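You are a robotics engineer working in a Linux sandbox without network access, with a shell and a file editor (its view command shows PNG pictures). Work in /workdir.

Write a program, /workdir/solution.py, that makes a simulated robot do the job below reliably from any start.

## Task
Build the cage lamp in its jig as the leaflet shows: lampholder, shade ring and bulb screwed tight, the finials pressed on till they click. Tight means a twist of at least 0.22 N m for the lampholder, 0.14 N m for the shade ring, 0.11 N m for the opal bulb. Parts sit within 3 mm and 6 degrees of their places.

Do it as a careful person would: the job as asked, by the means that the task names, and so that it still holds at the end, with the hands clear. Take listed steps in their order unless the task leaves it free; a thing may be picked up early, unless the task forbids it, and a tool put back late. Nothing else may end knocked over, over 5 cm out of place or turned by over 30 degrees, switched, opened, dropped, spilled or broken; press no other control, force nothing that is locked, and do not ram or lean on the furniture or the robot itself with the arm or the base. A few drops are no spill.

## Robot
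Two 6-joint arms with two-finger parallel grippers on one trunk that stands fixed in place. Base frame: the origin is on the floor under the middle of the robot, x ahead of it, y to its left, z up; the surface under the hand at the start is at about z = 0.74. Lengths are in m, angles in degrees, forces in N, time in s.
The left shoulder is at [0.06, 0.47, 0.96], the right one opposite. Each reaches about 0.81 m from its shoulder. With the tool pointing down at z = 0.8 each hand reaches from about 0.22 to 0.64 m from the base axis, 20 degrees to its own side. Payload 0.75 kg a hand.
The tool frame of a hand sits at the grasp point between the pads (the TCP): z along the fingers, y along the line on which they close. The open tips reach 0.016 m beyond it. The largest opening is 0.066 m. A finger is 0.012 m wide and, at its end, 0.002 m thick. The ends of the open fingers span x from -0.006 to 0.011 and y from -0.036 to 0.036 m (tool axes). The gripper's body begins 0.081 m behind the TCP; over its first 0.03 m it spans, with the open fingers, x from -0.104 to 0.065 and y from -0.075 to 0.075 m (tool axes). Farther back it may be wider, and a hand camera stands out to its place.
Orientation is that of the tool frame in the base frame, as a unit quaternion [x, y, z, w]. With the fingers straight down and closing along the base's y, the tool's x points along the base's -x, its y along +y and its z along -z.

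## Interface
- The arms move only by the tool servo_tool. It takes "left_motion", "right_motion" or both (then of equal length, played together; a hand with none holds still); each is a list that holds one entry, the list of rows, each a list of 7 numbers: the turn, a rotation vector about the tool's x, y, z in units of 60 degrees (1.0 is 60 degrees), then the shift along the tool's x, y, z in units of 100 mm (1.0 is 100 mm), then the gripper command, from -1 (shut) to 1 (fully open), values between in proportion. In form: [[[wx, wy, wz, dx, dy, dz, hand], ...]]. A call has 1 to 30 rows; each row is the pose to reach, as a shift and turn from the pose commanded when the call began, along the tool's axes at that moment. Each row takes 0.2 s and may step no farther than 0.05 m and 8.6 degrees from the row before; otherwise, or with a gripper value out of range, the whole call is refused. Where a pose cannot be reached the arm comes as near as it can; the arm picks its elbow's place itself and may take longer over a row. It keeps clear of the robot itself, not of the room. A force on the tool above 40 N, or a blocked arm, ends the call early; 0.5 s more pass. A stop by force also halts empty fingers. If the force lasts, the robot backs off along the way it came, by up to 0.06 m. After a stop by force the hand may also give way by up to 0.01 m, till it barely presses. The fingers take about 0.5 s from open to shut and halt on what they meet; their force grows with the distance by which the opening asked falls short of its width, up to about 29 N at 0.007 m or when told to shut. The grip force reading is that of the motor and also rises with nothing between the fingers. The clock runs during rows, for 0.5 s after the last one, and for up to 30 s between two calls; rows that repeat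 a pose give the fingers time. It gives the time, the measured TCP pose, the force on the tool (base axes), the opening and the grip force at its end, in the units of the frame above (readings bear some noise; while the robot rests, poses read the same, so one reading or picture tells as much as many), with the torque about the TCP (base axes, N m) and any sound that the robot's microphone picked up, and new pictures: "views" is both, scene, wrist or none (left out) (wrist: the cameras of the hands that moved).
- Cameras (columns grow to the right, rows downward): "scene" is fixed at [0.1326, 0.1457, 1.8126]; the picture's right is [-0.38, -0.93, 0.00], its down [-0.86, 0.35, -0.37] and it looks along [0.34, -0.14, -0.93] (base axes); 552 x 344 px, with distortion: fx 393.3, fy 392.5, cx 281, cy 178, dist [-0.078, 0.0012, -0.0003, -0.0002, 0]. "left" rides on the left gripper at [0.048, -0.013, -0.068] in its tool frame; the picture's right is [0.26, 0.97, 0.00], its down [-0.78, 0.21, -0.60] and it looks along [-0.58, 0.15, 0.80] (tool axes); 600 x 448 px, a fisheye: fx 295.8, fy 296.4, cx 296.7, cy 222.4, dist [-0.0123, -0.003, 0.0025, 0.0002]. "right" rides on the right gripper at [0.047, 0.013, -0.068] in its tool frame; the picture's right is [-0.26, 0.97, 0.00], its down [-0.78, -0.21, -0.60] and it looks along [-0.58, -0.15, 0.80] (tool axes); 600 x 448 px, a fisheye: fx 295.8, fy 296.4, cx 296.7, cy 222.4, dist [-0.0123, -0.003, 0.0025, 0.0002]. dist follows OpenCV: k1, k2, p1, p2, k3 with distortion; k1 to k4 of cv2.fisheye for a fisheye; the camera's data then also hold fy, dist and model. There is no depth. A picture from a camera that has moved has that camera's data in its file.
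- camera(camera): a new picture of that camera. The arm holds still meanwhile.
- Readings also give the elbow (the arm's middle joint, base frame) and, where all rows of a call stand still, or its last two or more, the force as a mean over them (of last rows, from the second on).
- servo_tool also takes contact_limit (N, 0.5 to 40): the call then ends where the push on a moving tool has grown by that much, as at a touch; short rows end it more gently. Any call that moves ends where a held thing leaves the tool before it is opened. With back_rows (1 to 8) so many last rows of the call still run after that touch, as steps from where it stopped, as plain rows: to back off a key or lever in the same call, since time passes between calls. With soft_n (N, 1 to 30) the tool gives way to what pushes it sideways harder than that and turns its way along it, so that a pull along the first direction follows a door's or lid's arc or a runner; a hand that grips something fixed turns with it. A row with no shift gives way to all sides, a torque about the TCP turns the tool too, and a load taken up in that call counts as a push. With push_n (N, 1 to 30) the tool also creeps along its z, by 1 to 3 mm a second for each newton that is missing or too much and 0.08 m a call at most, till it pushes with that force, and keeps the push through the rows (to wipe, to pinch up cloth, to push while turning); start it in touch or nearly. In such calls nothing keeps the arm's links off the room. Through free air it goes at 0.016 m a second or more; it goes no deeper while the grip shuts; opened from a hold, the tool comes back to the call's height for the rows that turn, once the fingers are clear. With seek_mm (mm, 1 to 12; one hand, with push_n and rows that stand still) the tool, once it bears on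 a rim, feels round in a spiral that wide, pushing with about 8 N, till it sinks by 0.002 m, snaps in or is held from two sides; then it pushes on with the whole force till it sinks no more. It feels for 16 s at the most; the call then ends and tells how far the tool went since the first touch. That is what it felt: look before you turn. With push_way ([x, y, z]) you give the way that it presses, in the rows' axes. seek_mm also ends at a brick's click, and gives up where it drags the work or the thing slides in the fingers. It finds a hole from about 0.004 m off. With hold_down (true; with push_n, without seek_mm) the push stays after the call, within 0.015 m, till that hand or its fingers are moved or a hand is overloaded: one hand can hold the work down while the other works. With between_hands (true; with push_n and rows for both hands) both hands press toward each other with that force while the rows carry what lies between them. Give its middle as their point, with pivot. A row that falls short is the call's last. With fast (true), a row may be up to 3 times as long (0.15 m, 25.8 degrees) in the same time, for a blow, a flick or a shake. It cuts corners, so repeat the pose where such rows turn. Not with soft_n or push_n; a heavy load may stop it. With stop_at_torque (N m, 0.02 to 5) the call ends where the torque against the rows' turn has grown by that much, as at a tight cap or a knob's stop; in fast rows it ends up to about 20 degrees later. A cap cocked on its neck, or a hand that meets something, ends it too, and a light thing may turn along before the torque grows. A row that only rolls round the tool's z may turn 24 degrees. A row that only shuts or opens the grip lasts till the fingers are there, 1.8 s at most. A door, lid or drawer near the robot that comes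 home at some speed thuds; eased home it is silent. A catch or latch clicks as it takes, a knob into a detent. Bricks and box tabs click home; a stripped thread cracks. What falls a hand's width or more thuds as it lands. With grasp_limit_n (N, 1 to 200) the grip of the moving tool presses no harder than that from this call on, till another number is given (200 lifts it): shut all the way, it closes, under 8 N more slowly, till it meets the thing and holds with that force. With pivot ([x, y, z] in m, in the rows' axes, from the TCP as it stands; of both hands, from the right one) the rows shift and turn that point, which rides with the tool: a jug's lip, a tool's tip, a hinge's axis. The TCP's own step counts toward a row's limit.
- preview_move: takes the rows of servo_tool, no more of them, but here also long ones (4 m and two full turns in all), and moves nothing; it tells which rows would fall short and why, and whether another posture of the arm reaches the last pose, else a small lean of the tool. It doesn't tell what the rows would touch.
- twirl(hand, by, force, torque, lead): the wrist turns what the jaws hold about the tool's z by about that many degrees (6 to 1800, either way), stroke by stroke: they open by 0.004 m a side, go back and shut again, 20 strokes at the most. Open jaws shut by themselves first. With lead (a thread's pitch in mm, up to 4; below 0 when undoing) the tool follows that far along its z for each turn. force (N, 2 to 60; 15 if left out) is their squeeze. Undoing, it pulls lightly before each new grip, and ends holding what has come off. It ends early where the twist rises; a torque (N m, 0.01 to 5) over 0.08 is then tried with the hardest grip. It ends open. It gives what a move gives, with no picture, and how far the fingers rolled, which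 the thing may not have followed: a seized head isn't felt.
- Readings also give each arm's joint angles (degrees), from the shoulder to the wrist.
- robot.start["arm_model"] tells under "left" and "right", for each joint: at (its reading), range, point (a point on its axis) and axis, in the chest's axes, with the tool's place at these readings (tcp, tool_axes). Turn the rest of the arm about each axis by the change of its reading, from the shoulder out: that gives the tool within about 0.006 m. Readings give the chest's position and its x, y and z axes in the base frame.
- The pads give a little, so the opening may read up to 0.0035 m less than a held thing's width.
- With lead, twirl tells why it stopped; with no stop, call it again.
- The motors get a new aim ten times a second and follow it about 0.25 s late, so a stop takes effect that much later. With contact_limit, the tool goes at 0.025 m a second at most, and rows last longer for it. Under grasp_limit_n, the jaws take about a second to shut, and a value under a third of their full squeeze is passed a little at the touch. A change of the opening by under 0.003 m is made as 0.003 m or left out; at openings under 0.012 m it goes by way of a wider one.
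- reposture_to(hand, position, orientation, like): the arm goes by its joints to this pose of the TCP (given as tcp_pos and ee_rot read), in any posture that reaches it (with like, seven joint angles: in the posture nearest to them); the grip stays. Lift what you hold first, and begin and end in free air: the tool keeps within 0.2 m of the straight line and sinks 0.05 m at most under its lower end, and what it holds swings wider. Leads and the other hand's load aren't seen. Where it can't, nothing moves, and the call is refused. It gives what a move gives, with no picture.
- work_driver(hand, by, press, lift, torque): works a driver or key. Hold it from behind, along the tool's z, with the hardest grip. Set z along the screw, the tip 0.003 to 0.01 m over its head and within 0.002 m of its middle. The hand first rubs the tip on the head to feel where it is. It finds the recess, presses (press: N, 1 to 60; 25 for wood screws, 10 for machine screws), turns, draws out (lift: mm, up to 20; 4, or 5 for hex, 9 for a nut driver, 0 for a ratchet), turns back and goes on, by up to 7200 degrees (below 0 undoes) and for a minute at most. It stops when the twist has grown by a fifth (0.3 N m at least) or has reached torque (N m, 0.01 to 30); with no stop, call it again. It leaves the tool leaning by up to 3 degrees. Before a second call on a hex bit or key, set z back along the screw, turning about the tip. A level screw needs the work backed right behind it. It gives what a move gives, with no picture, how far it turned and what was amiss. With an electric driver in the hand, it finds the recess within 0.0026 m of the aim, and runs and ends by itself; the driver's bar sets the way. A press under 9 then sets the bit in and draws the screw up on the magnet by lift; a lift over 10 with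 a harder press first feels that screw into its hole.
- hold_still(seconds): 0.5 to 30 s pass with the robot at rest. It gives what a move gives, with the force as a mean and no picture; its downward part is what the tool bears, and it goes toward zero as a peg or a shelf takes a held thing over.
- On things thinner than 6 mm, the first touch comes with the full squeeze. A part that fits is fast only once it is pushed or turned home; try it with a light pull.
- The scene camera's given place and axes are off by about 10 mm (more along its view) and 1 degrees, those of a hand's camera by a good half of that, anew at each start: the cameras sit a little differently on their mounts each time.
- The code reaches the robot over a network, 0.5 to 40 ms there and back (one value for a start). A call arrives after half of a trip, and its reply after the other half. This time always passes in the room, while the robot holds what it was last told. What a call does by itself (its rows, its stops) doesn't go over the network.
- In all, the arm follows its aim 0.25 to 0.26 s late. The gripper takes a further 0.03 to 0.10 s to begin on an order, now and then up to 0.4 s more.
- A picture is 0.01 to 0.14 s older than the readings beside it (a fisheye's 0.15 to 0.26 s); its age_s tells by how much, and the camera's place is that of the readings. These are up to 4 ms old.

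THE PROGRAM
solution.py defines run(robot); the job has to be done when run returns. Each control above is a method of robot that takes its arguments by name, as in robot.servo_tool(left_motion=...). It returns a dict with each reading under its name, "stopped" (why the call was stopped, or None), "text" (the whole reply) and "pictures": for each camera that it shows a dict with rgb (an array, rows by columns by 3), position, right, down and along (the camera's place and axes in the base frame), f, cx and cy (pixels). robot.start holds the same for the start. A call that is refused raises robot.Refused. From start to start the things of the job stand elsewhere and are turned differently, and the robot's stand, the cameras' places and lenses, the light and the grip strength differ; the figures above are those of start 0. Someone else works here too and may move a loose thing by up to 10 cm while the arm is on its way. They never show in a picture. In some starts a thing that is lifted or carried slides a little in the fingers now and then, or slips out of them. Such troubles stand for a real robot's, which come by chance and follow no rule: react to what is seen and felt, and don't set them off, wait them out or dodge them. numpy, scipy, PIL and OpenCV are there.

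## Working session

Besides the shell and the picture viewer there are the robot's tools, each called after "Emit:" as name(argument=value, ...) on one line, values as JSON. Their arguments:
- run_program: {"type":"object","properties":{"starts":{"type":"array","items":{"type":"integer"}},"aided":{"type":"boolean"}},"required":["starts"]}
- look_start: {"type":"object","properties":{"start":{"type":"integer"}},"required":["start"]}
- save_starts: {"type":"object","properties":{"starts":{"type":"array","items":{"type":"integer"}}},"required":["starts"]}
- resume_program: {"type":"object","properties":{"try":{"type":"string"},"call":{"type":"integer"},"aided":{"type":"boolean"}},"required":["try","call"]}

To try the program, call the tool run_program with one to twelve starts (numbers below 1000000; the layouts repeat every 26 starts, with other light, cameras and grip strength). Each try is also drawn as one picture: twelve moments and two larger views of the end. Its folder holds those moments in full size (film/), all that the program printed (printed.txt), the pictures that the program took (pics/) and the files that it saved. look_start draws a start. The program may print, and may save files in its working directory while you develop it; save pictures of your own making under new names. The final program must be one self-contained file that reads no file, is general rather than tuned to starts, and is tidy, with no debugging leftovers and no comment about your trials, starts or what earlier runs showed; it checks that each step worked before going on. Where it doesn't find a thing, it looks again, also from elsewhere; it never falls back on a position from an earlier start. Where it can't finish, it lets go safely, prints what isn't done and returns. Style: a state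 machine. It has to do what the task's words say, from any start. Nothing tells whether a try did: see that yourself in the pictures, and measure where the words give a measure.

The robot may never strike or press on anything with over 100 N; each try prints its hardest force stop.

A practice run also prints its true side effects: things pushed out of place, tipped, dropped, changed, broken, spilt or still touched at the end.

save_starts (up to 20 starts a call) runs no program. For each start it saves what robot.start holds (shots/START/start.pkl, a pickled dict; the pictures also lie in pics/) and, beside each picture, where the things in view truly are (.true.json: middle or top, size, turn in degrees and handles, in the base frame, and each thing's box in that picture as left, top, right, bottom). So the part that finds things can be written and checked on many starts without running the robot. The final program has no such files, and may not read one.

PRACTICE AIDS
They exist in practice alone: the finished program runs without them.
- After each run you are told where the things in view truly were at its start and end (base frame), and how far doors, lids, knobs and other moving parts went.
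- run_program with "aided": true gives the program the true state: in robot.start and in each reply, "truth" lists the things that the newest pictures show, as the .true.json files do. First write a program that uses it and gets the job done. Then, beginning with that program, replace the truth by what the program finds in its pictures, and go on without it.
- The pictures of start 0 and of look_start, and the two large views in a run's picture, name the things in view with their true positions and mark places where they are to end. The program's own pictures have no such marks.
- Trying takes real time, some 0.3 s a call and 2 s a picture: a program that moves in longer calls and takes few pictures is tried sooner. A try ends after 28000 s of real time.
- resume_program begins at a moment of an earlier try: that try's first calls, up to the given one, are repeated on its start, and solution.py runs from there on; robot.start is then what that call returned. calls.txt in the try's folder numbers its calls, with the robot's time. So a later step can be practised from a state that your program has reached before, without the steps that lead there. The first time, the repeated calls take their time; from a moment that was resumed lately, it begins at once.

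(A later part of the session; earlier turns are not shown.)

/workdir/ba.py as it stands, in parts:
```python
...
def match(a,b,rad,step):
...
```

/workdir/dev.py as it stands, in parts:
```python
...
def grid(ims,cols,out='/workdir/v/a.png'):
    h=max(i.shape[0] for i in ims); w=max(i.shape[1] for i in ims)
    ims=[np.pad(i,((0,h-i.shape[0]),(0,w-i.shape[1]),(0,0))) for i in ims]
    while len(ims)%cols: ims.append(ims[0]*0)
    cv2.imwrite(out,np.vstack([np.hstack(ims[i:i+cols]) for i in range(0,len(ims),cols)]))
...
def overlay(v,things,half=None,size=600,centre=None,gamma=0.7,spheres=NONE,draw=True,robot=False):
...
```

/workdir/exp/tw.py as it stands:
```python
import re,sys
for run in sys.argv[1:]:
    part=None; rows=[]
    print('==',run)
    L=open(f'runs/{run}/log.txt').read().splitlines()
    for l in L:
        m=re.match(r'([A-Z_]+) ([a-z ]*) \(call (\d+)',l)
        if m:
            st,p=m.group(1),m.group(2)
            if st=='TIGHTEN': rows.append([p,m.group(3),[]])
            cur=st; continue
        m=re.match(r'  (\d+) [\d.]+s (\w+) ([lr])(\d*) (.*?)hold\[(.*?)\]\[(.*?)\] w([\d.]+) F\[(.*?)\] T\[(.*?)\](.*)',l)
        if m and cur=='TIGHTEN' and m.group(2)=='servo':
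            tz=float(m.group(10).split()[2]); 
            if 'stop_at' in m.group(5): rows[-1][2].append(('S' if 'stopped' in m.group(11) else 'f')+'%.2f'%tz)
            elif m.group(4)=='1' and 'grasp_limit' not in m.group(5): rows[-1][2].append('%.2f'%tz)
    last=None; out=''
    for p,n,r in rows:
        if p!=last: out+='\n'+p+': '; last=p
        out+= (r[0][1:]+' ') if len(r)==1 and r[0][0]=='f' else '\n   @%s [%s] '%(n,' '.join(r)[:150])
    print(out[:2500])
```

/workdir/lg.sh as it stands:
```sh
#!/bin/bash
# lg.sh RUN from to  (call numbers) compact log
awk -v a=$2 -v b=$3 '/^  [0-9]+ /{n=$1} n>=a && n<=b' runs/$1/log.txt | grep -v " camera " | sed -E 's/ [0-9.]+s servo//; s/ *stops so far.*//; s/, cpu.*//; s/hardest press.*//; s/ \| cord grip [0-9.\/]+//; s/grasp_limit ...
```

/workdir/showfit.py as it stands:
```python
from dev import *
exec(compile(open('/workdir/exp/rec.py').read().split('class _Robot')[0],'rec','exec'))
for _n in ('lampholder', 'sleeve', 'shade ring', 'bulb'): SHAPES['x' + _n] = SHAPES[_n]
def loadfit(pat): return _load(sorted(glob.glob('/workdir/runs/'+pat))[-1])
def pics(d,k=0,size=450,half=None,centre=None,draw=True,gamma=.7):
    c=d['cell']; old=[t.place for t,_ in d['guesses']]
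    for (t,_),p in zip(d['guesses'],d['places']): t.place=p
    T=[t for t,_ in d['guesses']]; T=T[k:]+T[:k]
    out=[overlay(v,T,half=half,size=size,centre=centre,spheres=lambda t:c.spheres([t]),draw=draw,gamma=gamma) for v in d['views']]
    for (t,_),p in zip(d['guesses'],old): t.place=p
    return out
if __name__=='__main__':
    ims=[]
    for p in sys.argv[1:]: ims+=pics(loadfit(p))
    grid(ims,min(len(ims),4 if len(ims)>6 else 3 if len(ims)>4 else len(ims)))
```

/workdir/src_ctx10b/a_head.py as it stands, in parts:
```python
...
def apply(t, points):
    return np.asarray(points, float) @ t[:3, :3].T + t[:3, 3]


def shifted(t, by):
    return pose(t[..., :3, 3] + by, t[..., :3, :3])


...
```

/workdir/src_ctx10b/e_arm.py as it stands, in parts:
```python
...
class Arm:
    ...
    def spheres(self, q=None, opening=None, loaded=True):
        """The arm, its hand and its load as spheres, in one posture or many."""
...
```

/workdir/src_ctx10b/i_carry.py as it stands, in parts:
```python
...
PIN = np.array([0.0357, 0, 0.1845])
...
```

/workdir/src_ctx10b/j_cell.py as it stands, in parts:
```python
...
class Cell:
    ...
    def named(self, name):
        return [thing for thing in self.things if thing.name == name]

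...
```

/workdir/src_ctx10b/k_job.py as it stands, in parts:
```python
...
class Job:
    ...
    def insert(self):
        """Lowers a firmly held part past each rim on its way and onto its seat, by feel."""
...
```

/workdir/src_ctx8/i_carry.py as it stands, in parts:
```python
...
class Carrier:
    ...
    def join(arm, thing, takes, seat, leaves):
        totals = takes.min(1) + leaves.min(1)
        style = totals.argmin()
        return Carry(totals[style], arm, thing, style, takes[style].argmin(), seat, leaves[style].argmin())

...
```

```bash
cd /workdir && cat src/b_views.py | sed -n 1,130p; grep -n "finial\|def rib\|def hoop" -A7 src/c_shapes.py | sed -n 1,70p
```

```text
# ------------------------------------------------------------- calibration

class Linkage:
    """One arm as it truly is. Its errors: joint offsets, tilt and shift of its foot, and
    turn and shift of its camera."""

    SPREAD = np.r_[rad([1, 1, 1, 3, 3, 3, 0.5, 0.5]), [0.003] * 3, rad([0.7] * 3), [0.008] * 3]

    def __init__(self, side):
        self.side = side
        self.errors = np.zeros(len(self.SPREAD))
        self.mount = None

    def foot(self, errors=None):
        e = self.errors if errors is None else errors
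        return shifted(turned(np.eye(4), np.r_[e[6:8], 0], shoulder(self.side)), e[8:11])

    def tool(self, q, errors=None):
        """The true pose of the tool at the joint readings q."""
        e = self.errors if errors is None else errors
        return self.foot(e) @ forward(self.side, q + e[:6])

    def joints(self, t):
        """The joint readings at which the tool truly has the poses t."""
        return backward(self.side, inverse(self.foot()) @ t) - self.errors[:6]

    def lens(self, errors=None):
        e = self.errors if errors is None else errors
        return pose(self.mount[:3, 3] + e[14:], turn(e[11:14]) @ self.mount[:3, :3])

    def camera(self, q, errors=None):
        return self.tool(q, errors) @ self.lens(errors)


def told_pose(reply, side):
    return pose(reply[side + "_tcp_pos"], Rotation.from_quat(reply[side + "_ee_rot"]).as_matrix())


def told_camera(picture):
    axes = np.array([picture["right"], picture["down"], picture["along"]]).T
    return pose(picture["position"], Rotation.from_matrix(axes).as_matrix())


class View:
    """A picture of a hand's fisheye camera, with the place that it was taken from and the
    parts of the robot that stand in it."""

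    def __init__(self, arm, picture):
        self.linkage, self.picture, self.width = arm.linkage, picture, arm.width
        self.other = arm.other.spheres(loaded=False)
        self.rgb = np.asarray(picture["rgb"], np.float32)
        self.focal = np.array([picture["f"], picture["fy"]])
        self.middle = np.array([picture["cx"], picture["cy"]])
        self.nudge = np.zeros(6)
        self.locate()

    def locate(self):
        link = self.linkage
        self.q = backward(link.side, told_camera(self.picture) @ inverse(link.mount))
        t = link.camera(self.q)
        self.camera = pose(t[:3, 3] + self.nudge[:3], turn(self.nudge[3:]) @ t[:3, :3])
        self.eye = self.camera[:3, 3]
        self.tool = self.camera @ inverse(link.lens())
        self.robot = np.vstack([placed(self.tool, fingers(self.width)), self.other])

    def project(self, points):
        c = (points - self.eye) @ self.camera[:3, :3]
        r = np.hypot(c[..., 0], c[..., 1]) + 1e-12
        angle = np.arctan2(r, c[..., 2])
        bent = angle * np.polyval(np.r_[self.picture["dist"][3::-1], 1], np.minimum(angle, 1.3) ** 2)
        return c[..., :2] * (bent / r)[..., None] * self.focal + self.middle

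    def inside(self, pixels, border=3):
        size = np.array(self.rgb.shape[1::-1])
        return (((pixels > border) & (pixels < size - 1 - border)).all(-1)
                & (norm((pixels - self.middle) / self.focal, axis=-1) < 1.03))

    @cached_property
    def free(self):
        """An image that is 1 where the robot is not in the way."""
        free = np.ones(self.rgb.shape[:2], np.uint8)
        rays, radii = self.robot[:, :3] - self.eye, self.robot[:, 3]
        far = norm(rays, axis=1)
        ahead = (rays @ self.camera[:3, 2] > 0.2 * far) & (far > radii)
        for pixel, size in zip(self.project(self.robot[ahead, :3]), np.arcsin(radii[ahead] / far[ahead])):
            cv2.circle(free, np.int32(pixel), int(1.1 * size * self.focal[0] + 6), 0, -1)
        return free

    def shows(self, pixels):
        return self.inside(pixels) & (sample(self.free, pixels) > 0)

    @cached_property
    def tint(self):
        """The picture as lightness, redness and yellowness against the table's colour."""
        pixels = self.project(np.stack(np.meshgrid(np.arange(0.28, 0.72, 0.01), np.arange(-0.55, 0.4, 0.01), TABLE), -1))
        shown, logs = self.shows(pixels), np.log(self.rgb + 10)
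        table = sample(logs, pixels[shown]) if shown.any() else logs[self.free > 0]
        return (logs - np.median(table, 0)) @ np.float32([[1 / 3, 1, 0.5], [1 / 3, -1, 0.5], [1 / 3, 0, -1]])


def sample(image, pixels):
    """The image's values at any array of pixel places."""
    flat = np.asarray(pixels, np.float32).reshape(-1, 2)
    count = len(flat)
    flat = np.vstack([flat, np.zeros((512 - count % 512, 2), np.float32)]).reshape(-1, 512, 2)
    values = cv2.remap(image, flat, None, cv2.INTER_LINEAR, borderMode=cv2.BORDER_REPLICATE)
    return values.reshape((-1,) + image.shape[2:])[:count].reshape(pixels.shape[:-1] + image.shape[2:])


def blur(image, sigma):
    return cv2.GaussianBlur(image, (0, 0), sigma)


class Grain:
    """The wood grain of the table top as one view shows it from straight above."""

    CORNER, EXTENT, HALF = np.array([0.14, -0.7]), np.array([0.62, 1.3]), 11

    def __init__(self, view, cell, raised_things):
        self.view, self.cell = view, cell
        cells = np.indices((self.EXTENT / cell).astype(int)).transpose(1, 2, 0)
        points = self.place(cells)
        pixels = view.project(points)
        red = blur(view.rgb[..., 0], 1.2)
        bright = cv2.erode(np.float32(red > 0.6 * np.percentile(red, 75)), np.ones((7, 7)))
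        smear = ((points - view.eye) ** 2).sum(-1) / (view.eye[2] - TABLE) / view.focal[0]
        good = np.float32((sample(bright, pixels) > 0.99) & view.inside(pixels) & (smear < 2.2 * cell))
        for corners in raised_things:
            below = corners[corners[:, 2] < view.eye[2] - 0.01] - view.eye
            shadow = view.eye[:2] + below[:, :2] * (TABLE - view.eye[2]) / below[:, 2:]
166:    "finial": lambda: Shape([(lathe((7.4, 0), (7.4, 9.5), (6.4, 14), (3, 16.2))[:, ::2], PLAIN)], spacing=1.2),
167-}
```

```bash
cd /workdir && export OMP_NUM_THREADS=1; cat > exp/sf.py <<'P'
import sys; sys.path.insert(0,'/workdir')
from showfit import *
def dpics(d,half,size=420,drift=True,extra=(),centre=None,k=0):
    c=d['cell']; T=[t for t,_ in d['guesses']]; old=[t.place for t in T]; X=[t for t in c.things if t.name in extra and t not in T]; xo=[t.place for t in X]; out=[]
    for v,dr in zip(d['views'],d['drifts']):
        for t,p in zip(T+X,list(d['places'])+xo): t.place=shifted(p,dr*drift)
        out.append(overlay(v,T[k:]+T[:k]+X,half=half,size=size,centre=centre,spheres=lambda t:c.spheres([t])))
    for t,p in zip(T+X,old+xo): t.place=p
    return out
if __name__=='__main__':
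    half=int(sys.argv[1]); ims=[]
    for p in sys.argv[2:]: ims+=dpics(loadfit(p),half)
    grid(ims,3 if len(ims)>4 or len(ims)==3 else 2)
P
python - <<'P'
import sys; sys.path.insert(0,'/workdir/exp')
from sf import *
d=loadfit('019_start58/fit/0813*'); c=d['cell']
grid(dpics(d,170,size=640,extra=('hoop',),centre=c.named('bulb')[0].middle+[0.02,0,0.05])[1:],2)
P
```

```text
(no output)
```

View /workdir/v/a.png

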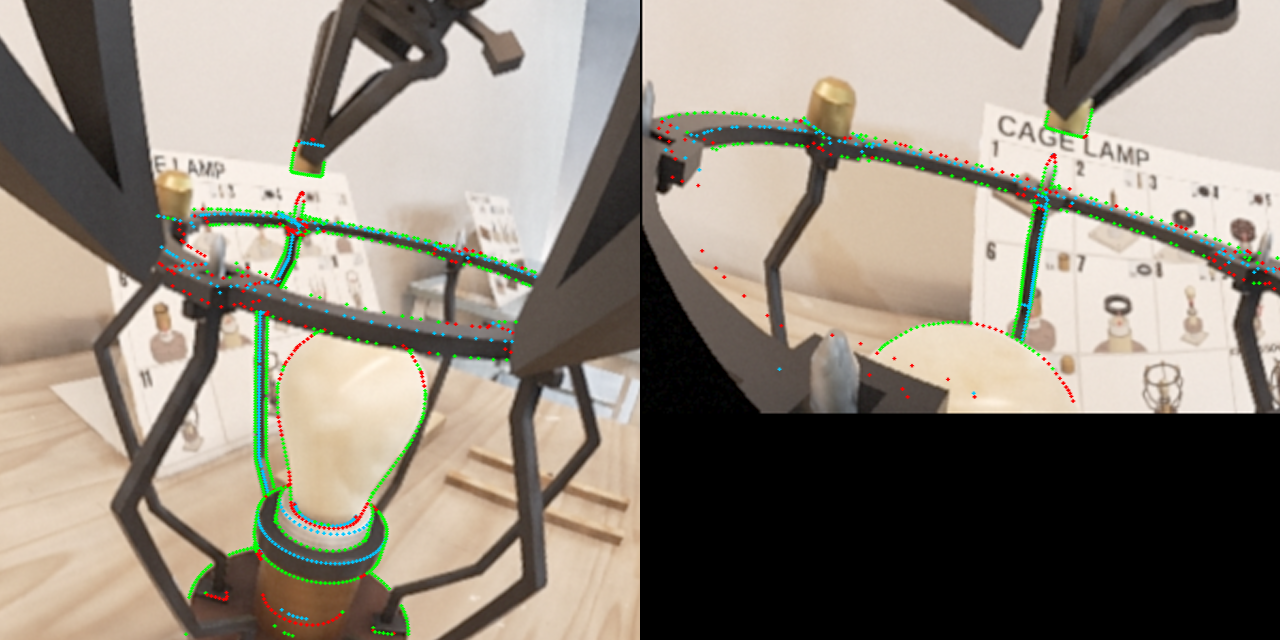

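```bash
cd /workdir && n=$(grep -n "FETCH finial" runs/019_start42/log.txt | awk -F'call ' '{split($2,a,","); if (a[1]>600) {print a[1]; exit}}'); echo $n; ./lg.sh 019_start42 $n 2000 150 | grep -v "^  FIT\| l[0-9]* *w66\| r[0-9]* *w66\|^TIDY\|^CHOOSE\|^GRASP\|^BRING\|^FETCH\|hold\[" | sed -E 's/ T\[[^]]*\]//; s/\]\[[^]]*\]/]/; s/ \(call.*//; s/ finial//' | tr '\n' ' ' | sed -E 's/ +/ /g; s/PLAN/\nPLAN/g; s/SETBACK/\nSETBACK/g' | cut -c1-1700
```

```text
1098
VERIFY hoop 
PLAN left cost 0.7 lean 40>40 1108 l7 seat[137.3 189.0 -220.3] w13.8 F[-4 3 -1] 1109 l25 seat[-0.3 0.4 20.5] w13.8 F[-7 7 -4] ALIGN 1111 r26 w65.8 F[-2 0 -3] GAUGED seat[-0.2 2.3 19.9] doubt [-0.43 0.75] 1113 r11 w65.8 F[4 2 1] GAUGED seat[1.6 4.6 17.6] doubt [-0.29 0.60] 1115 r23 w65.8 F[2 4 2] GAUGED seat[-0.2 2.3 20.7] doubt [-0.30 0.50] PROBE 1117 l8 seat[1.1 -0.0 15.7] w13.8 F[3 -3 -1] 1118 l9 seat[-0.4 -0.2 2.3] w13.8 F[-2 1 -3] PRESS 1119 l10 seat[0.0 0.3 -1.5] w13.8 F[2 -1 -1] heard: snap LEAVE 1120 l1 w32.8 F[1 -2 -0] 1121 l9 w32.8 F[6 -4 3] 
PLAN right cost 1.6 lean 24>23 1122 l22 w32.8 F[0 1 2] 1127 r7 seat[-196.3 163.8 -221.1] w13.8 F[-0 -1 -2] 1128 r28 seat[-0.1 -1.4 21.4] w13.8 F[-6 -6 -6] ALIGN 1130 l20 w65.8 F[-1 -1 -2] GAUGED seat[0.8 -0.3 23.2] doubt [-0.69 -0.37] 1132 l23 w65.8 F[-4 9 -4] GAUGED seat[1.3 -0.3 22.4] doubt [-0.59 -0.27] 1134 l16 w65.8 F[-9 10 -7] 1135 l15 w65.8 F[14 -7 4] GAUGED seat[1.1 -0.4 23.2] doubt [-0.52 -0.27] PROBE 1137 r4 seat[0.5 1.6 18.8] w13.8 F[5 5 1] 1138 r4 seat[0.3 0.1 16.6] w13.8 F[-6 -4 -5] 1139 r10 seat[0.7 -0.8 8.7] w13.8 F[-3 -4 -1] BACK_OFF 1140 r6 seat[1.3 -0.6 20.8] w13.8 F[8 8 4] ALIGN 1142 l9 w65.8 F[3 -2 1] GAUGED seat[1.1 -0.9 20.9] doubt [-0.64 -0.34] 1144 l12 w65.8 F[-2 1 -3] GAUGED seat[1.4 -1.2 21.4] doubt [-0.59 -0.27] 1146 l16 w65.8 F[2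 -8 2] GAUGED seat[1.1 0.9 21.5] doubt [-0.57 -0.21] PROBE 1148 r19 seat[3.2 0.4 9.2] w13.8 F[2 1 3] BACK_OFF 1149 r6 seat[3.9 0.4 20.6] w13.8 F[3 3 2] ALIGN 1151 l17 w65.8 F[3 -4 2] GAUGED seat[3.8 0.6 20.5] doubt [-0.65 -0.28] 1153 l13 w65.8 F[0 0 -1] GAUGED seat[3.9 0.6 21.0] doubt [-0.57 -0.28] 1155 l25 w65.8 F[3 -9 1] GAUGED seat[4.0 0.6 20.8] doubt [-0.59 -0.23] PROBE 1157 r7 seat[-0.6 -0.9 18.4] w13.8 F[-0 -1 -1] 1158 r11 seat[-1.5 0.0 5.5] w13.8 F[-7 -6 -5] PRESS 1159 r10 seat[2.3 -3.1 0.1] w13.8 F[2 1 -1] 1160 r16 seat[-0.4 -2.9 -4.2] w13.8 F[-3 -3 -4] heard: snap LEAVE 1161 r1 w32.8 F[-1 -0 -3] 1162 r7 w32.8 F[9 8 5] 
PLAN left cost 0.2 lean 24>24 1167 l7 seat[149.7 235.1 -222.2] w13.8 F[-2 1 -1] 1168 r22 w32.8 F[-2 -0 -1] 1169 l21 seat[-0.7 -0.7 21.8] w13.8 F[0 -2 -0] ALIGN 1171 r20 w65.8 F[2 4 1] GAUGED seat[-2.1 -1.0 22.3] doubt [-0.56 0.47] 1173 r17 w65.8 F[6 4 4] GAUGED seat[-1.9 -1.2 22.8] doubt [-0.45 0.45] 1175 r30 w65.8 F[2 6 3] GAUGED seat[-2.2 -0.5 22.0] doubt [-0.41 0.38] PROBE 1177 l4 seat[-0.3 0.3 18.2] w13.8 F[-5 6 -4] 1178 l10 seat[-0.4 -0.5 2.2] w13.8 F[-0 -0 -2] PRESS 1179 l10 seat[1.0 2.4 -0.5] w13.8 F[-0 -0 1] heard: snap LEAVE 1180 l1 w32.8 F[2 -3 0] 1181 l7 w32.8 F[1 -1 -0] 
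PLAN right cost 1.8 lean 0>1 1182 l22 w32.8 F[-1 0 0] 1190 r7 seat[-172.4 63.4 -221.9] w13.8 F[-0 1 -2] 1191 r22 seat[-239.0 238.5 -25.4] w13.8 F[-1 2 -5] 1192 r21 seat[-172.0 154.1 32.4] w13.8 F[2 3 -4] 1193 r21 seat[-0.3 -3.1 19.3] w13.8 F[-1 -1 -3] ALIGN 1195 l23 w65.8 F[4 -4 2] GAUGED seat[0.0 -2.2 18.0] doubt [-0.38 0.48] 1197 l14 w65.8 F[4 -3 0] GAUGED seat[1.4 -5.4 19.0] doubt [-0.29 0.39] PROBE 1199 r5 seat[-0.4 -0.9 17.7] w13.8 F[-4 -3 -4] 1200 r11 seat[0.5 -0.9 7.9] w13.8 F[-5 -6 -1] BACK_OFF 1201 r7 seat[0.5 -1.4 19.1] w13.8 F[-4 -4 -4] ALIGN GAUGED seat[-0.1 -2.3 18.3] doubt [-0.11 0.52] PROBE 1204 r16 seat[2.8 -0.5 7.3] w13.8 F[1 0 3] BACK_OFF 1205 r8 seat[3.9 -0.6 17.9] w13.8 F[-3 -4 -4] ALIGN GAUGED seat[3.5 -1.5 15.1] doubt [-0.14 0.50] PROBE 1208 r4 seat[-0.2 0.8 17.6] w13.8 F[-4 -5 -4] 1209 r11 seat[0.5 0.8 4.7] w13.8 F[3 5 3] PRESS 1210 r10 seat[3.0 -3.7 2.8] w13.8 F[3 3 1] 1211 r16 seat[0.1 -1.1 -0.7] w13.8 F[2 2 0] 1212 r18 seat[0.0 0.3 -8.1] w11.8 F[8 8 1] 
SETBACK the did not click RECOVER 1213 r13 seat[1.4 0.7 19.3] w11.8 F[-5 -4 -3] 1214 r4 seat[1.5 1.3 19.1] w11.8 F[7 6 3] ALIGN 
SETBACK the is not seen in the hand RECOVER RE
PLAN 1217 l27 w65.8 F[1 -0 0] 1218 r21 seat[-0.1 1.0 22.7] w11.8 F[6 6 2] ALIGN 1220 l22 w65.8 F[-1 2 -2] GAUGED seat[0.2 5.9 32.5] doubt [-0.45 0.55] 1222 l12 w65.8 F[-1 0 -1] GAUGED seat[0.6 5.8 32.4] doubt [-0.58 0.63] 1224 l17 w65.8 F[9 -10 6] 1225 l16 w65.8 F[3 -2 0] GAUGED seat[-0.5 6.2 33.1] doubt [-0.71 0.45] PROBE 1227 r26 seat[4.2 5.5 11.8] w11.8 F[10 10 -1] 1228 r4 seat[2.7 2.0 19.6] w11.8 F[8 6 1] 1229 r5 seat[4.1 5.6 16.5] w11.8 F[-10 -9 -12] 
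SETBACK the right arm did not get to its goal RECOVER RE
PLAN 1230 l26 w65.8 F[-0 0 2] 1231 r27 seat[-209.2 85.8 42.4] w11.8 F[0 3 2] 1232 r26 seat[-118.4 225.0 -169.3] w11.8 F[6 20 -4] 1233 2018.7s repos r seat[-119.1 224.9 -172.2] w11.8 F[-1 -3 -3] 
SETBACK the right arm did not get to its goal RECOVER RE
PLAN 1234 r25 seat[0.7 1.6 19.6] w11.8 F[5 7 3] ALIGN 1236 l25 w65.8 F[10 -6 4] GAUGED seat[-1.2 3.7 17.7] doubt [-0.07 1.13] 1238 l21 w65.8 F[1 -2 0] GAUGED seat[-3.4 4.2 19.8] doubt [-0.04 0.83] 1240 l22 w65.8 F[-0 3 -2] GAUGED seat[-5.8 5.6 20.5] doubt [-0.75 -0.17] PROBE 1242 r18 seat[0.1 0.5 17.4] w11.8 F[6 7 3] 1243 r4 seat[0.4 -0.5 18.1] w11.8 F[2 2 0] 1244 r9 seat[-0.5 -0.4 4.6] w11.8 F[1 3 1] PRESS 1245 r10 seat[-0.2 -1.8 1.8] w11.8 F[-1 0 -2] 1246 r16 seat[0.1 -1.9 1.5] w11.8 F[1 2 1] 1247 r18 seat[0.5 -2.0 1.2] w11.8 F[-2 -2 -2] 
SETBACK the did not click RECOVER 1248 r7 seat[0.0 -1.4 18.5] w11.8 F[4 6 0] RE
PLAN 1249 r30 seat[-14.9 -2.0 94.1] w11.8 F[2 2 -6] 1250 r29 seat[-0.8 -1.6 21.0] w11.8 F[-5 -4 -4] ALIGN 1252 l20 w65.8 F[-0 -0 -2] GAUGED seat[5.5 -6.1 26.5] doubt [-1.00 0.54] 1254 l11 w65.8 F[6 -6 2] GAUGED seat[2.5 -2.5 33.2] doubt [-0.84 0.60] 1256 l19 w65.8 F[1 -5 2] GAUGED seat[2.8 -3.1 32.9] doubt [-0.94 0.23] PROBE 1258 r7 seat[1.1 -0.7 17.4] w11.8 F[4 2 -1] 1259 r9 seat[4.2 -1.8 10.6] w11.8 F[8 2 9] BACK_OFF 1260 r5 seat[3.4 -1.5 18.8] w11.8 F[4 3 0] ALIGN GAUGED seat[2.4 -3.2 10.3] doubt [-1.45 0.35] 1263 l15 w65.8 F[8 -12 5] GAUGED seat[0.6 -5.3 10.0] doubt [-0.63 0.42] 1265 l14 w65.8 F[-1 1 -1] GAUGED seat[3.3 -4.8 3.7] doubt [-0.10 0.63] PROBE 1267 r23 seat[0.4 1.4 4.6] w11.8 F[1 2 0] PRESS 1268 r10 seat[0.8 -1.1 -2.5] w11.8 F[12 6 1] 1269 r16 seat[0.4 -1.4 -5.7] w11.8 F[2 1 -0] 1270 r18 seat[0.3 -1.2 -5.7] w11.5 F[-4 -2 -3] 
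SETBACK the did not click RECOVER 1271 r9 seat[0.2 -1.9 21.3] w11.5 F[2 0 -0] RE
PLAN 1272 l24 w65.8 F[-0 -1 -0] 1273 r28 seat[-5.9 -65.3 276.5] w11.5 F[1 2 4] 1274 r28 seat[-26.9 30.6 176.3] w11.5 F[1 2 3] 1275 r27 seat[-0.9 0.9 12.0] w11.5 F[2 6 -3] SET_DOWN 1276 r6 seat[0.5 -0.3 -3.1] w11.5 F[-1 -4 -2] 
PLAN right cost 0.1 lean 24>23 
SETBACK the is not where it was RECOVER SEARCH 1282 l20 w65.8 F[2 -2 -0] 1284 l19 w65.8 F[-5 5 -2] 1286 l30 w65.8 F[2 -1 1] 
PLAN right cost 0.2 lean 24>23 1292 r7 seat[-98.9 242.9 -219.3] w13.8 F[2 5 1] 1293 r18 seat[-155.9 129.9 -11.4] w13.8 F[3 7 0] 1294 r17 seat[0.2 -0.7 22.5] w13.8 F[-6 -4 -4] ALIGN 1296 l21 w65.8 F[-4 7 -5] GAUGED seat[-1.0 -0.3 23.0] doubt [-0.62 -0.47] 1298 l13 w65.8 F[0 -2 1] GAUGED seat[-1.2 -0.7 22.4] doubt [-0.55 -0.36] 1300 l24 w65.8 F[-0 -1 0] GAUGED seat[-0.8 -0.7 21.8] doubt [-0.53 -0.38] PROBE 1302 r6 seat[1.6 1.4 15.6] w13.8 F[7 8 2] 1303 r9 seat[2.2 1.0 8.6] w13.8 F[4 4 4] BACK_OFF 1304 r6 seat[1.5 1.8 17.7] w13.8 F[2 3 0] ALIGN GAUGED seat[1.8 2.1 18.1] doubt [-0.55 -0.47] 1307 l17 w65.8 F[4 -6 1] GAUGED seat[1.5 1.6 18.6] doubt [-0.49 -0.41] 1309 l14 w65.8 F[-0 1 -1] GAUGED seat[1.0 1.4 18.5] doubt [-0.54 -0.29] PROBE 1311 r22 seat[-0.7 -0.7 5.3] w13.8 F[3 4 2] PRESS 1312 r10 seat[-1.6 -1.7 0.7] w13.8 F[0 -1 -3] 1313 r16 seat[-3.2 -1.7 -3.2] w13.8 F[-2 -3 -3] heard: snap LEAVE 1314 r1 w32.8 F[1 -0 -1] 1315 r7 w32.8 F[2 3 1] 
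PLAN left cost 0.6 lean 36>37 1323 l8 seat[-91.2 334.4 -223.4] w14.0 F[3 -4 -1] 1324 r17 w32.8 F[-4 -0 -2] 1325 l18 seat[-19.4 138.7 -68.3] w14.0 F[-1 -0 -7] 1326 l18 seat[-1.1 1.1 18.1] w14.0 F[-2 7 -3] ALIGN 1328 r16 w65.8 F[-5 -4 -3] GAUGED seat[-2.6 -3.2 19.0] doubt [0.35 0.67] 1330 r17 w65.8 F[-4 -2 -3] GAUGED seat[-2.7 -3.5 18.5] doubt [-0.10 0.58] PROBE 1332 l6 seat[-0.7 0.6 14.6] w14.0 F[2 -4 -1] 1333 l9 seat[-1.8 -0.2 3.3] w14.0 F[-3 10 -4] PRESS 1334 l10 seat[-4.0 -0.8 -0.9] w14.0 F[-1 1 -2] heard: snap LEAVE 1335 l1 w33.0 F[-0 -1 -1] 1336 l7 w33.0 F[-1 2 -1] 
PLAN left cost 1.2 lean 36>35 1342 l8 seat[-78.2 277.2 -221.5] w14.0 F[-1 1 -1] 1343 r25 w65.8 F[2 -0 0] 1344 l19 seat[-7.5 163.9 70.7] w14.0 F[0 0 -6] 1345 l18 seat[-2.1 0.9 18.2] w13.8 F[-6 10 -5] ALIGN 1347 r16 w65.8 F[-1 0 -2] GAUGED seat[-1.6 1.6 16.8] doubt [-0.28 0.61] 1349 r23 w65.8 F[0 -0 0] GAUGED seat[-1.7 2.0 16.8] doubt [-0.26 0.47] PROBE 1351 l10 seat[-0.1 0.1 12.4] w13.8 F[1 -2 -2] 1352 l4 seat[-0.4 0.5 15.1] w13.8 F[3 -7 2] 1353 l9 seat[-0.9 -0.1 4.6] w13.8 F[5 -8 4] PRESS 1354 l10 seat[-1.4 0.7 -2.8] w13.8 F[4 -9 -1] heard: snap LEAVE 1355 l1 w32.8 F[3 -6 -0] 1356 l8 w32.8 F[3 -6 1] FINISH 1357 l24 w32.8 F[-2 1 -2] 1358 r27 w65.8 F[0 -0 -2] 
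```

```bash
cd /workdir && export OMP_NUM_THREADS=1; ls runs/019_start42/fit | grep finial | tr '\n' ' ' | cut -c1-600; grep -E "FIT 11(12|14|16|96|98)|FIT 120[37]" runs/019_start42/log.txt | sed -E 's/hub.*drift/drift/' | cut -c1-220; python - <<'P'
import sys; sys.path.insert(0,'/workdir/exp')
from sf import *
ims=[]
for p in ('1114','1198'):
    d=loadfit('019_start42/fit/%s*'%p); c=d['cell']; rib=d['guesses'][1][0]
    ims+=dpics(d,70,size=430,centre=apply(rib.place,PIN))
grid(ims,3)
P
```

```text
0038_2_finial.pkl 1103_78_finial.pkl 1112_79_finial.pkl 1114_80_finial.pkl 1116_81_finial.pkl 1124_82_finial.pkl 1131_83_finial.pkl 1133_84_finial.pkl 1136_85_finial.pkl 1143_86_finial.pkl 1145_87_finial.pkl 1147_88_finial.pkl 1152_89_finial.pkl 1154_90_finial.pkl 1156_91_finial.pkl 1164_92_finial.pkl 1172_93_finial.pkl 1174_94_finial.pkl 1176_95_finial.pkl 1185_96_finial.pkl 1196_97_finial.pkl 1198_98_finial.pkl 1203_99_finial.pkl 1207_100_finial.pkl 1216_101_finial.pkl 1221_102_finial.pkl 1223_103_finial.pkl 1226_104_finial.pkl 1237_105_finial.pkl 1239_106_finial.pkl 1241_107_finial.pkl 1253
  FIT 1112_79_finial 2 finial 0.81/105 d[0.5 1.7 -4.0][3.0 1.7 -0.0] | rib 0.78/181 d[0.2 0.1 -2.5][0.2 -0.0 1.1] | jig 0.00/0 | cord grip 0.00/0 drift [-0.8 0.4 2.9 -1.5 -0.2 3.5]
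  FIT 1114_80_finial 3 finial 0.66/157 d[0.5 0.8 -0.2][1.0 0.7 -0.0] | rib 0.74/320 d[-0.4 0.2 -0.2][0.5 -0.3 -1.6] | jig 0.77/39 | cord grip 0.00/0 drift [-1.2 -0.6 2.3 -1.7 0.2 2.9 -0.4 0.0 0.4]
  FIT 1116_81_finial 4 finial 0.80/183 d[-1.4 -1.8 1.4][-0.8 -0.4 0.0] | rib 0.81/402 d[-0.4 0.4 -1.0][0.2 0.3 0.2] | jig 0.75/39 | cord grip 0.00/0 drift [0.1 1.5 0.2 -1.7 0.3 2.0 -0.5 -0.8 1.7 0.6 0.1 3.2]
  FIT 1196_97_finial 2 finial 0.78/82 d[0.2 -0.5 -2.5][-0.1 -0.2 -0.0] | rib 0.69/210 d[0.3 -0.2 -0.5][0.1 0.8 -1.3] | jig 0.73/45 | cord grip 0.00/0 drift [-0.9 0.8 3.1 -0.2 0.1 4.1]
  FIT 1198_98_finial 3 finial 0.80/113 d[-0.7 0.1 -0.1][0.1 0.3 0.0] | rib 0.73/299 d[0.5 0.1 -1.6][-1.0 -0.5 0.1] | jig 0.72/45 | cord grip 0.00/0 drift [-0.7 0.9 3.0 0.1 -0.1 3.8 -0.5 0.2 4.0]
  FIT 1203_99_finial 2 finial 0.81/81 d[-0.6 1.3 1.1][-0.1 -0.3 -0.0] | rib 0.69/197 d[0.4 -0.2 -0.2][-0.9 0.3 -0.5] | jig 0.78/76 | cord grip 0.00/0 drift [0.0 -0.1 3.7 0.0 -0.6 3.1]
  FIT 1207_100_finial 2 finial 0.63/86 d[0.5 -0.1 -1.7][-0.0 1.0 -0.0] | rib 0.74/197 d[0.5 -0.3 0.7][-0.3 0.4 0.0] | jig 0.74/75 | cord grip 0.00/0 drift [0.1 -0.7 4.0 -0.0 0.2 -0.7]
```

View /workdir/v/a.png

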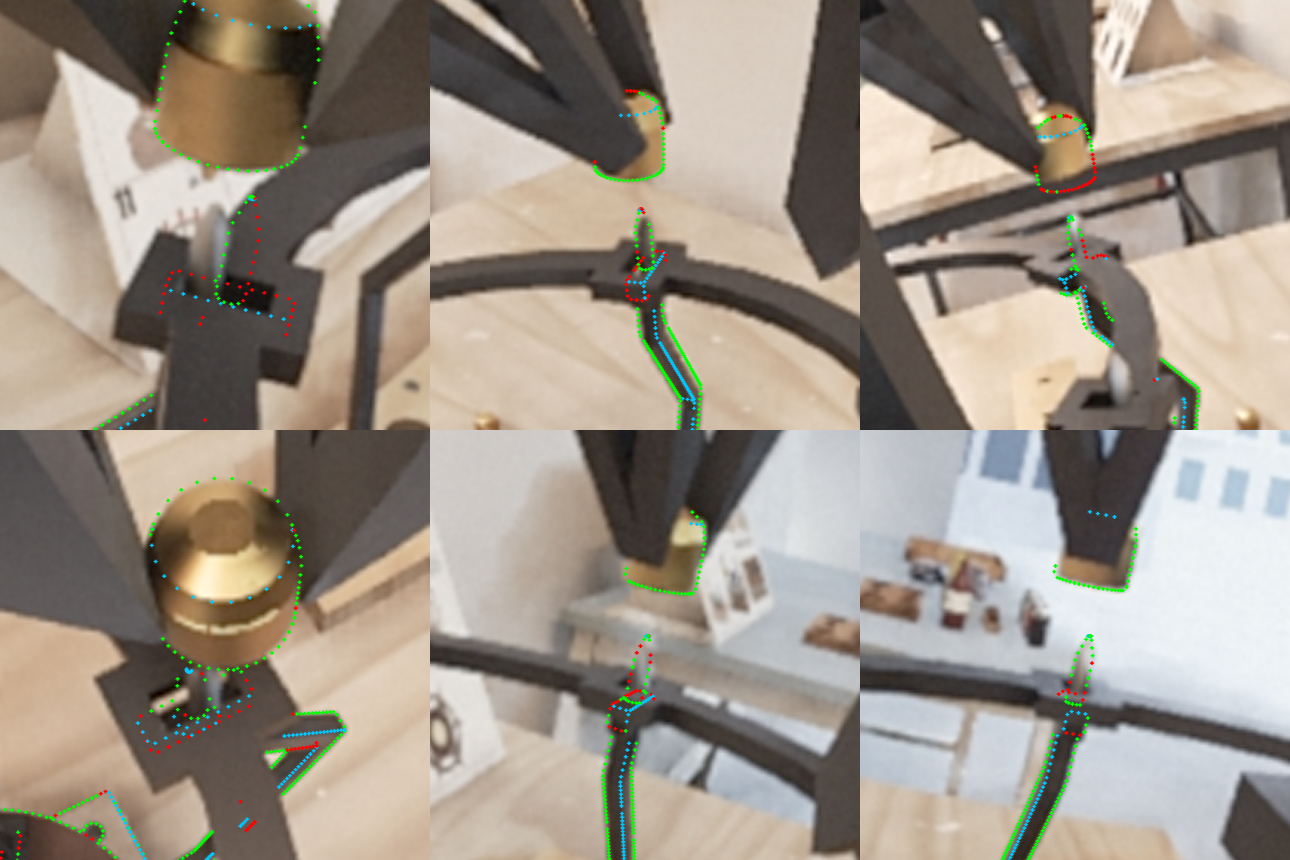

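```bash
cd /workdir && export OMP_NUM_THREADS=1; sed -n 1,167p src/c_shapes.py
```

```text
# ------------------------------------------------------------------ shapes
# Shapes are given in millimetres, as stacks of rings that run counter-clockwise.

BEAD = 0.0025
DARK, PLAIN, BRIGHT = -1, 0, 1
SIXTHS = rad(60) * np.arange(6)


def ring(radius, z, sides=48):
    return polar(radius, np.arange(sides) * 2 * np.pi / sides, z)


def hexagon(flats, z):
    return ring(flats / np.sqrt(3), z, 6)


def oblong(x0, x1, y0, y1, z):
    return np.array([[x1, y0, z], [x1, y1, z], [x0, y1, z], [x0, y0, z]], float)


def lathe(*profile):
    return np.array([ring(radius, z) for radius, z in profile])


def box(x0, x1, y0, y1, z0, z1):
    return np.array([oblong(x0, x1, y0, y1, z) for z in (z0, z1)])


def bar(path, across, width, depth):
    """A bar along a flat path: its width lies across the path's plane, its depth in it."""
    path, across = np.array(path, float), np.array(across, float)
    ways = unit(np.diff(path, axis=0))
    ways = np.vstack([ways[:1], unit(ways[1:] + ways[:-1]) / norm(ways[1:] + ways[:-1], axis=1)[:, None] * 2,
                      ways[-1:]])
    section = oblong(-depth / 2, depth / 2, -width / 2, width / 2, 0)
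    return path[:, None] + section[:, :1] * np.cross(across, ways)[:, None] + section[:, 1:2] * across


def six_round(rings):
    return [rings @ rot(2, angle).T for angle in SIXTHS]


class Shape:
    """The edges and the skin of a thing. Solids and marks (outlines on a level face) come
    with their tone against what is around them."""

    def __init__(self, solids, marks=(), spacing=2.0):
        self.spacing, self.rows, skin = spacing, [], []
        for rings, tone in solids:
            ends = [np.broadcast_to(r.mean(0), r.shape)[None] for r in (rings[0], rings[-1])]
            a = np.concatenate([ends[0], rings, ends[1]])
            b = np.roll(a, -1, 1)
            faces = unit(np.cross(b[1:] - a[:-1], a[1:] - b[:-1]))
            self.add(a[1:-1], b[1:-1], faces[:-1], faces[1:], tone)
            self.add(a[1:-2], a[2:-1], np.roll(faces, 1, 1)[1:-1], faces[1:-1], tone)
            for i, k in np.ndindex(faces.shape[:2]):
                corners = np.array([[a[i, k], b[i, k]], [a[i + 1, k], b[i + 1, k]]])
                u, v = (self.shares(norm(np.diff(corners, axis=n), axis=-1).max(), 2 * spacing) for n in (0, 1))
                skin.append(np.einsum("ia,jb,abc->ijc", np.c_[1 - u, u], np.c_[1 - v, v], corners).reshape(-1, 3)
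                            - 2 * faces[i, k])
        for outline, tone in marks:
            after = np.roll(outline, -1, 0)
            facing = np.broadcast_to(unit(np.cross(outline, after).sum(0)), outline.shape)
            self.add(outline, after, facing, facing, tone, np.cross(after - outline, facing))
        rows = np.concatenate(self.rows)
        self.points, self.ways, self.outward = rows[:, :3] / 1000, rows[:, 3:6], rows[:, 6:9]
        self.faces, self.tones = rows[:, 9:15].reshape(-1, 2, 3), rows[:, 15]
        self.marked = rows[:, 16] > 0
        self.sharp = (self.faces[:, 0] * self.faces[:, 1]).sum(1) < 0.8
        skin = np.concatenate(skin)
        self.beads = skin[np.unique(np.round(skin / (1.6 * spacing)), axis=0, return_index=True)[1]] / 1000
        self.bead = BEAD * max(1, spacing / 2.5)
        coarse = self.beads[np.unique(np.round(self.beads / 0.009), axis=0, return_index=True)[1]]
        self.coarse = np.c_[coarse, np.full(len(coarse), 0.004)]
        self.middle, self.bottom = (self.points.min(0) + self.points.max(0)) / 2, self.points[:, 2].min()
        self.radius = norm(self.points - self.middle, axis=1).max()

    @staticmethod
    def shares(length, spacing):
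        count = max(1, round(length / spacing))
        return (np.arange(count) + 0.5) / count

    def add(self, starts, ends, one, other, tone, outward=None):
        marked = outward is not None
        columns = (starts, ends, one, other, outward if marked else one + other)
        for a, b, m, n, out in zip(*(np.reshape(c, (-1, 3)) for c in columns)):
            shares = self.shares(norm(b - a), self.spacing)[:, None]
            rest = np.r_[unit(b - a), unit(out), m, n, tone, marked]
            self.rows.append(np.hstack([a + shares * (b - a), np.tile(rest, (len(shares), 1))]))


def balls(x0, x1, y0, y1, z0, z1, radius):
    """Spheres that fill a box, as rows of centre and radius in metres."""
    lines = [np.linspace(a + 0.7 * radius, b - 0.7 * radius, int(np.ceil((b - a) / (1.4 * radius))))
             if b - a > 2 * radius else [(a + b) / 2] for a, b in ((x0, x1), (y0, y1), (z0, z1))]
    centres = np.stack(np.meshgrid(*lines), -1).reshape(-1, 3)
    return np.c_[centres, np.full(len(centres), radius)] / 1000


def finger_balls():
    rows, z = [], 15.0
    while z > -75:
        x0, x1, y0, y1 = (np.interp(-z, [-16, 0, 40, 55], column) for column in
                          ([-2, -7, -26, -33], [8, 13, 24, 27], [0, 0, 2, 3], [2.5, 8, 27, 29]))
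        radius = max((y1 - y0) / 2, 1.5)
        rows.append(balls(x0, x1, y0, y1, z, z, radius))
        z -= 1.3 * radius
    return np.vstack(rows)


FINGER = finger_balls()
PALM = np.vstack([balls(-38, 20, -80, 80, -103, -75, 15), balls(-35, 25, -28, 28, -140, -100, 30),
                  balls(-104, -45, -38, 38, -152, -97, 25), balls(28, 70, -30, 30, -108, -62, 17),
                  balls(-35, 35, -35, 35, -245, -130, 42)])
SLAB = np.array([0.177, 0.837])  # The top front edge of what the arms stand on, as x and z.
BODY = np.array([np.r_[shoulder(side) - drop * UP, radius] for side in SIDES
                 for drop, radius in ((0.1, 0.075), (0.19, 0.1))])


def fingers(opening):
    finger = FINGER + [0, opening / 2, 0, 0]
    return np.vstack([finger, finger * [1, -1, 1, 1]])


def hand_balls(opening):
    return np.vstack([fingers(opening), PALM])


def placed(t, spheres):
    return np.c_[apply(t, spheres[:, :3]), spheres[:, 3]]


RIB_PATH = np.array([(x, 0, z) for x, z in ((0, 4.4), (0, 26.3), (31.8, 46.3), (59.9, 118.8), (35.7, 154.9), (35.7, 166.3))])
DOME = [(27.3 * np.cos(a), 76.3 + 27.3 * np.sin(a)) for a in rad(np.arange(0, 81, 16))]
SLANT = pose((0, 0, 4), rot(1, rad(30)))

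SHAPES = {
    "jig": lambda: Shape(
        [(box(-54.8, 54.8, -54.8, 54.8, 0, 11.8), PLAIN), (lathe((21, 11.8), (21, 33)), PLAIN)],
        [(hexagon(22.6, 33), DARK)] + [(ring(4, 12, 12) + [x, y, 0], PLAIN) for x in (-42, 42) for y in (-42, 42)]),
    "racks": lambda: Shape(
        [(box(75, 135, -415, -165, 0, 24), PLAIN), (box(-5, 45, 140, 440, 0, 24), PLAIN),
         (box(-160, 30, -321, -309, 0, 12), PLAIN), (box(-160, 30, -391, -379, 0, 12), PLAIN)], spacing=2.5),
    "leaflet": lambda: Shape([(apply(SLANT, box(0, 4, -210, 210, 0, 301)), BRIGHT)], spacing=6),
    "cord grip": lambda: Shape(
        [(np.array([hexagon(21.6, 0.1), hexagon(21.6, 30)]), DARK), (np.array([hexagon(13.7, 30), hexagon(13.7, 85)]), DARK),
         (lathe((4.3, 85), (4.3, 97.9)), DARK)], spacing=1.5),
    "collar": lambda: Shape([(lathe((19, 0.1), (26.8, 5), (26.8, 16)), DARK)], [(ring(8.3, 16, 24), DARK)]),
    "hub": lambda: Shape(
        [(lathe((52, 0), (52, 26)), DARK), (lathe((15, 26), (15, 40)), PLAIN)],
        [(hexagon(14.3, 40), DARK)] + [(slot @ rot(2, rad(30)).T, DARK) for slot in six_round(oblong(35, 45, -2.6, 2.6, 26))]),
    "lampholder": lambda: Shape(
        [(lathe((19.1, 0.3), (19.1, 56)), PLAIN)],
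        [(ring(13.4, 56, 32), DARK), (ring(5.3, 0.3, 24)[::-1], DARK)]),
    "sleeve": lambda: Shape([(lathe((22, 0.3), (22, 49.2)), DARK)], [(ring(19.7, 49.2), DARK)]),
    "shade ring": lambda: Shape([(lathe((26.9, 0.3), (26.9, 11.4)), DARK)], [(ring(19.4, 11.4), PLAIN)]),
    "bulb": lambda: Shape([(lathe((12.7, 0), (12.7, 25)), PLAIN), (lathe((14.3, 25), (17.2, 40), (25.6, 66), *DOME), BRIGHT)]),
    "rib": lambda: Shape(
        [(bar(RIB_PATH, (0, 1, 0), 4, 5.2), DARK), (box(-5.4, 10.8, -5.2, 5.2, 0, 4.4), DARK),
         (box(-4.7, 4.7, -1.8, 1.8, -21.4, 0), DARK), (box(28.4, 43, -2, 2, 166.3, 170.7), DARK),
         (lathe((1.7, 170.7), (1.7, 180), (0.3, 184.5))[:, ::4] + [35.7, 0, 0], PLAIN)], spacing=1.5),
    "hoop": lambda: Shape(
        [(part, DARK) for part in six_round(bar(polar(76.3, np.linspace(0.11, rad(60) - 0.11, 8), 2.5), UP, 4.4, 9.3))
         + six_round(box(66, 86.8, -8.2, 8.2, 0.3, 4.7))],
        [(eye, DARK) for eye in six_round(oblong(71.2, 81.6, -2.7, 2.7, 4.7))]),
    "finial": lambda: Shape([(lathe((7.4, 0), (7.4, 9.5), (6.4, 14), (3, 16.2))[:, ::2], PLAIN)], spacing=1.2),
}
```

```bash
cd /workdir && export OMP_NUM_THREADS=1; cat exp/goes.py; python exp/goes.py runs/018_* runs/019_* 2>&1 | cut -c1-400
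```

```text
import re,sys,glob
for run in sys.argv[1:]:
    out=[];n=0;plan=''
    for l in open(run+'/log.txt'):
        if l.startswith('  PLAN'): plan=''.join(s[0]+x for s,x in re.findall(r'(left|right) cost [\d.]+ lean \d+>(\d+)',l)[-1:])
        m=re.match(r'([A-Z_]+) ([a-z ]*) \(call (\d+)',l)
        if m and m.group(1)=='PROBE': n+=1; what=m.group(2); at=m.group(3) if n==1 else at
        if m and m.group(1)=='CHOOSE' and n: out.append('%s:%d(%s@%s)'%(what[0],n,plan,at)); n=0
    print(run[5:],' '.join(out))
018_start35 r:2(r39@341) r:2(r40@373) r:4(l61@406) r:2(r23@456) r:2(r24@492) r:10(r0@529) h:1(r11@607) f:1(r24@629) f:1(r29@648) f:1(r39@671) f:5(r39@690) f:1(r28@779) f:1(r38@810)
018_start40 r:1(l53@382) r:1(r47@417) r:1(l40@440) r:4(r29@470) r:1(l44@511) r:4(r36@542) h:3(r24@586) f:2(l43@621) f:1(r35@669) f:1(r23@705) f:3(l30@725) f:1(l30@760) f:1(l31@777) f:1(l36@795)
018_start46 r:2(r35@363) r:2(r47@397) r:2(l40@425) r:1(r0@467) r:3(l11@493) r:2(r12@537) h:7(r0@568) f:1(r29@622) f:1(r40@641) f:1(l39@659) f:1(l30@682) f:3(l30@702) f:2(r39@741)
018_start47 r:7(l50@693) r:2(r55@760) r:21(l58@787) r:2(r29@949) r:1(r41@985) r:2(r36@1016) h:6(r35@1042) f:1(l25@1106) f:1(r30@1128) f:1(r41@1149)
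019_start42 r:2(r39@897) r:1(r41@938) r:3(l40@963) r:1(r0@1009) r:1(l11@1031) r:1(r24@1061) h:1(r0@1087) f:1(l40@1115) f:3(r23@1135) f:1(l24@1175) f:7(r1@1197) f:2(r23@1300) f:1(l37@1330) f:1(l35@1349)
019_start50 r:5(r35@534) r:1(r47@625) r:2(l40@649) r:3(r23@690) r:1(l11@743) r:1(r0@783)
019_start51 r:2(l53@403) r:1(r47@442) r:1(l40@466) r:2(r29@499) r:6(l44@531) r:2(r40@599) h:3(r23@633) f:1(l40@684) f:1(r36@704) f:1(l24@720) f:1(r24@739) f:1(l40@762) f:1(l24@793)
019_start58 r:1(r29@576) r:2(r40@608) r:1(l44@636) r:1(r11@663) r:1(r0@700) r:3(r23@732) h:1(r12@772) f:1(r28@794) f:1(r23@812) f:8(r29@855)
```

```bash
cd /workdir && cat > exp/tl.py <<'P'
import re,sys
for run in sys.argv[1:]:
    out=[];last=None;cnt=0
    for l in open(run+'/log.txt'):
        m=re.match(r'([A-Z_]+) ([a-z ]*) \(call (\d+), (\d+)s, cpu (\d+)\) wall (\S+)',l)
        if m and m.group(1)=='TIGHTEN': cnt+=1
        if m and m.group(1) in('CHOOSE','FINISH'):
            if last: out.append('%s %s:%dc/%ds%s'%(last[0],what[:4],int(m.group(3))-int(last[0]),int(m.group(4))-int(last[1]),'/%dst'%cnt if cnt else ''))
            last=(m.group(3),m.group(4)); cnt=0; end=m.group(4,5,6)
        elif m and m.group(2): what=m.group(2)
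    print(run[5:],' | '.join(out),end)
P
python exp/tl.py runs/019_*; python exp/tw.py runs/019_* 2>&1 | cut -c1-300 | tail -20
```

```text
019_start42 45 cord:17c/41s | 62 coll:22c/48s | 84 hub:22c/43s | 106 lamp:316c/341s/9st | 422 slee:24c/70s | 446 shad:351c/355s/7st | 797 bulb:78c/178s/8st | 875 rib:41c/94s | 916 rib:34c/65s | 950 rib:35c/84s | 985 rib:33c/76s | 1018 rib:23c/51s | 1041 rib:31c/59s | 1072 hoop:26c/48s | 1098 fini:23c/51s | 1121 fini:41c/94s | 1162 fini:19c/51s | 1181 fini:97c/278s | 1278 fini:8c/29s | 1286 fini:29c/63s | 1315 fini:21c/47s | 1336 fini:20c/50s | 1356 fini:0c/0s ('2344', '191', '08:01:12')
019_start50 55 cord:21c/49s | 76 coll:23c/51s | 99 hub:20c/41s | 119 lamp:164c/236s/9st | 283 slee:16c/38s | 299 shad:59c/154s/7st | 358 bulb:116c/297s/8st | 474 rib:124c/277s | 598 rib:39c/78s | 637 rib:29c/58s | 666 rib:43c/90s | 709 rib:19c/51s | 728 rib:27c/59s | 755 rib:38c/83s | 793 rib:0c/0s | 793 rib:0c/0s | 793 rib:0c/0s | 793 rib:0c/0s | 793 rib:0c/0s | 793 rib:0c/0s | 793 rib:0c/0s | 793 rib:0c/0s | 793 rib:0c/0s ('1727', '150', '07:37:12')
019_start51 46 cord:16c/39s | 62 coll:17c/38s | 79 hub:23c/48s | 102 lamp:98c/225s/13st | 200 slee:23c/67s | 223 shad:81c/215s/10st | 304 bulb:86c/197s/11st | 390 rib:30c/67s | 420 rib:32c/59s | 452 rib:23c/62s | 475 rib:39c/82s | 514 rib:65c/161s | 579 rib:35c/68s | 614 hoop:56c/112s | 670 fini:19c/43s | 689 fini:21c/50s | 710 fini:16c/35s | 726 fini:20c/42s | 746 fini:24c/57s | 770 fini:7c/20s | 777 fini:24c/49s | 801 fini:0c/0s ('1877', '175', '07:42:35')
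019_start58 55 cord:14c/29s | 69 coll:18c/43s | 87 hub:24c/56s | 111 lamp:212c/272s/9st | 323 slee:19c/53s | 342 shad:58c/157s/7st | 400 bulb:154c/220s/7st | 554 rib:34c/69s | 588 rib:36c/71s | 624 rib:21c/50s | 645 rib:27c/50s | 672 rib:39c/88s | 711 rib:45c/81s | 756 hoop:25c/47s | 781 fini:20c/51s | 801 fini:33c/89s | 834 fini:7c/17s | 841 fini:86c/189s | 927 fini:7c/20s | 934 fini:12c/27s | 946 fini:0c/0s ('1839', '151', '07:42:37')
== runs/019_start42
Traceback (most recent call last):
  File "/workdir/exp/tw.py", line 5, in <module>
    L=open(f'runs/{run}/log.txt').read().splitlines()
      ~~~~^^^^^^^^^^^^^^^^^^^^^^^
FileNotFoundError: [Errno 2] No such file or directory: 'runs/runs/019_start42/log.txt'
```

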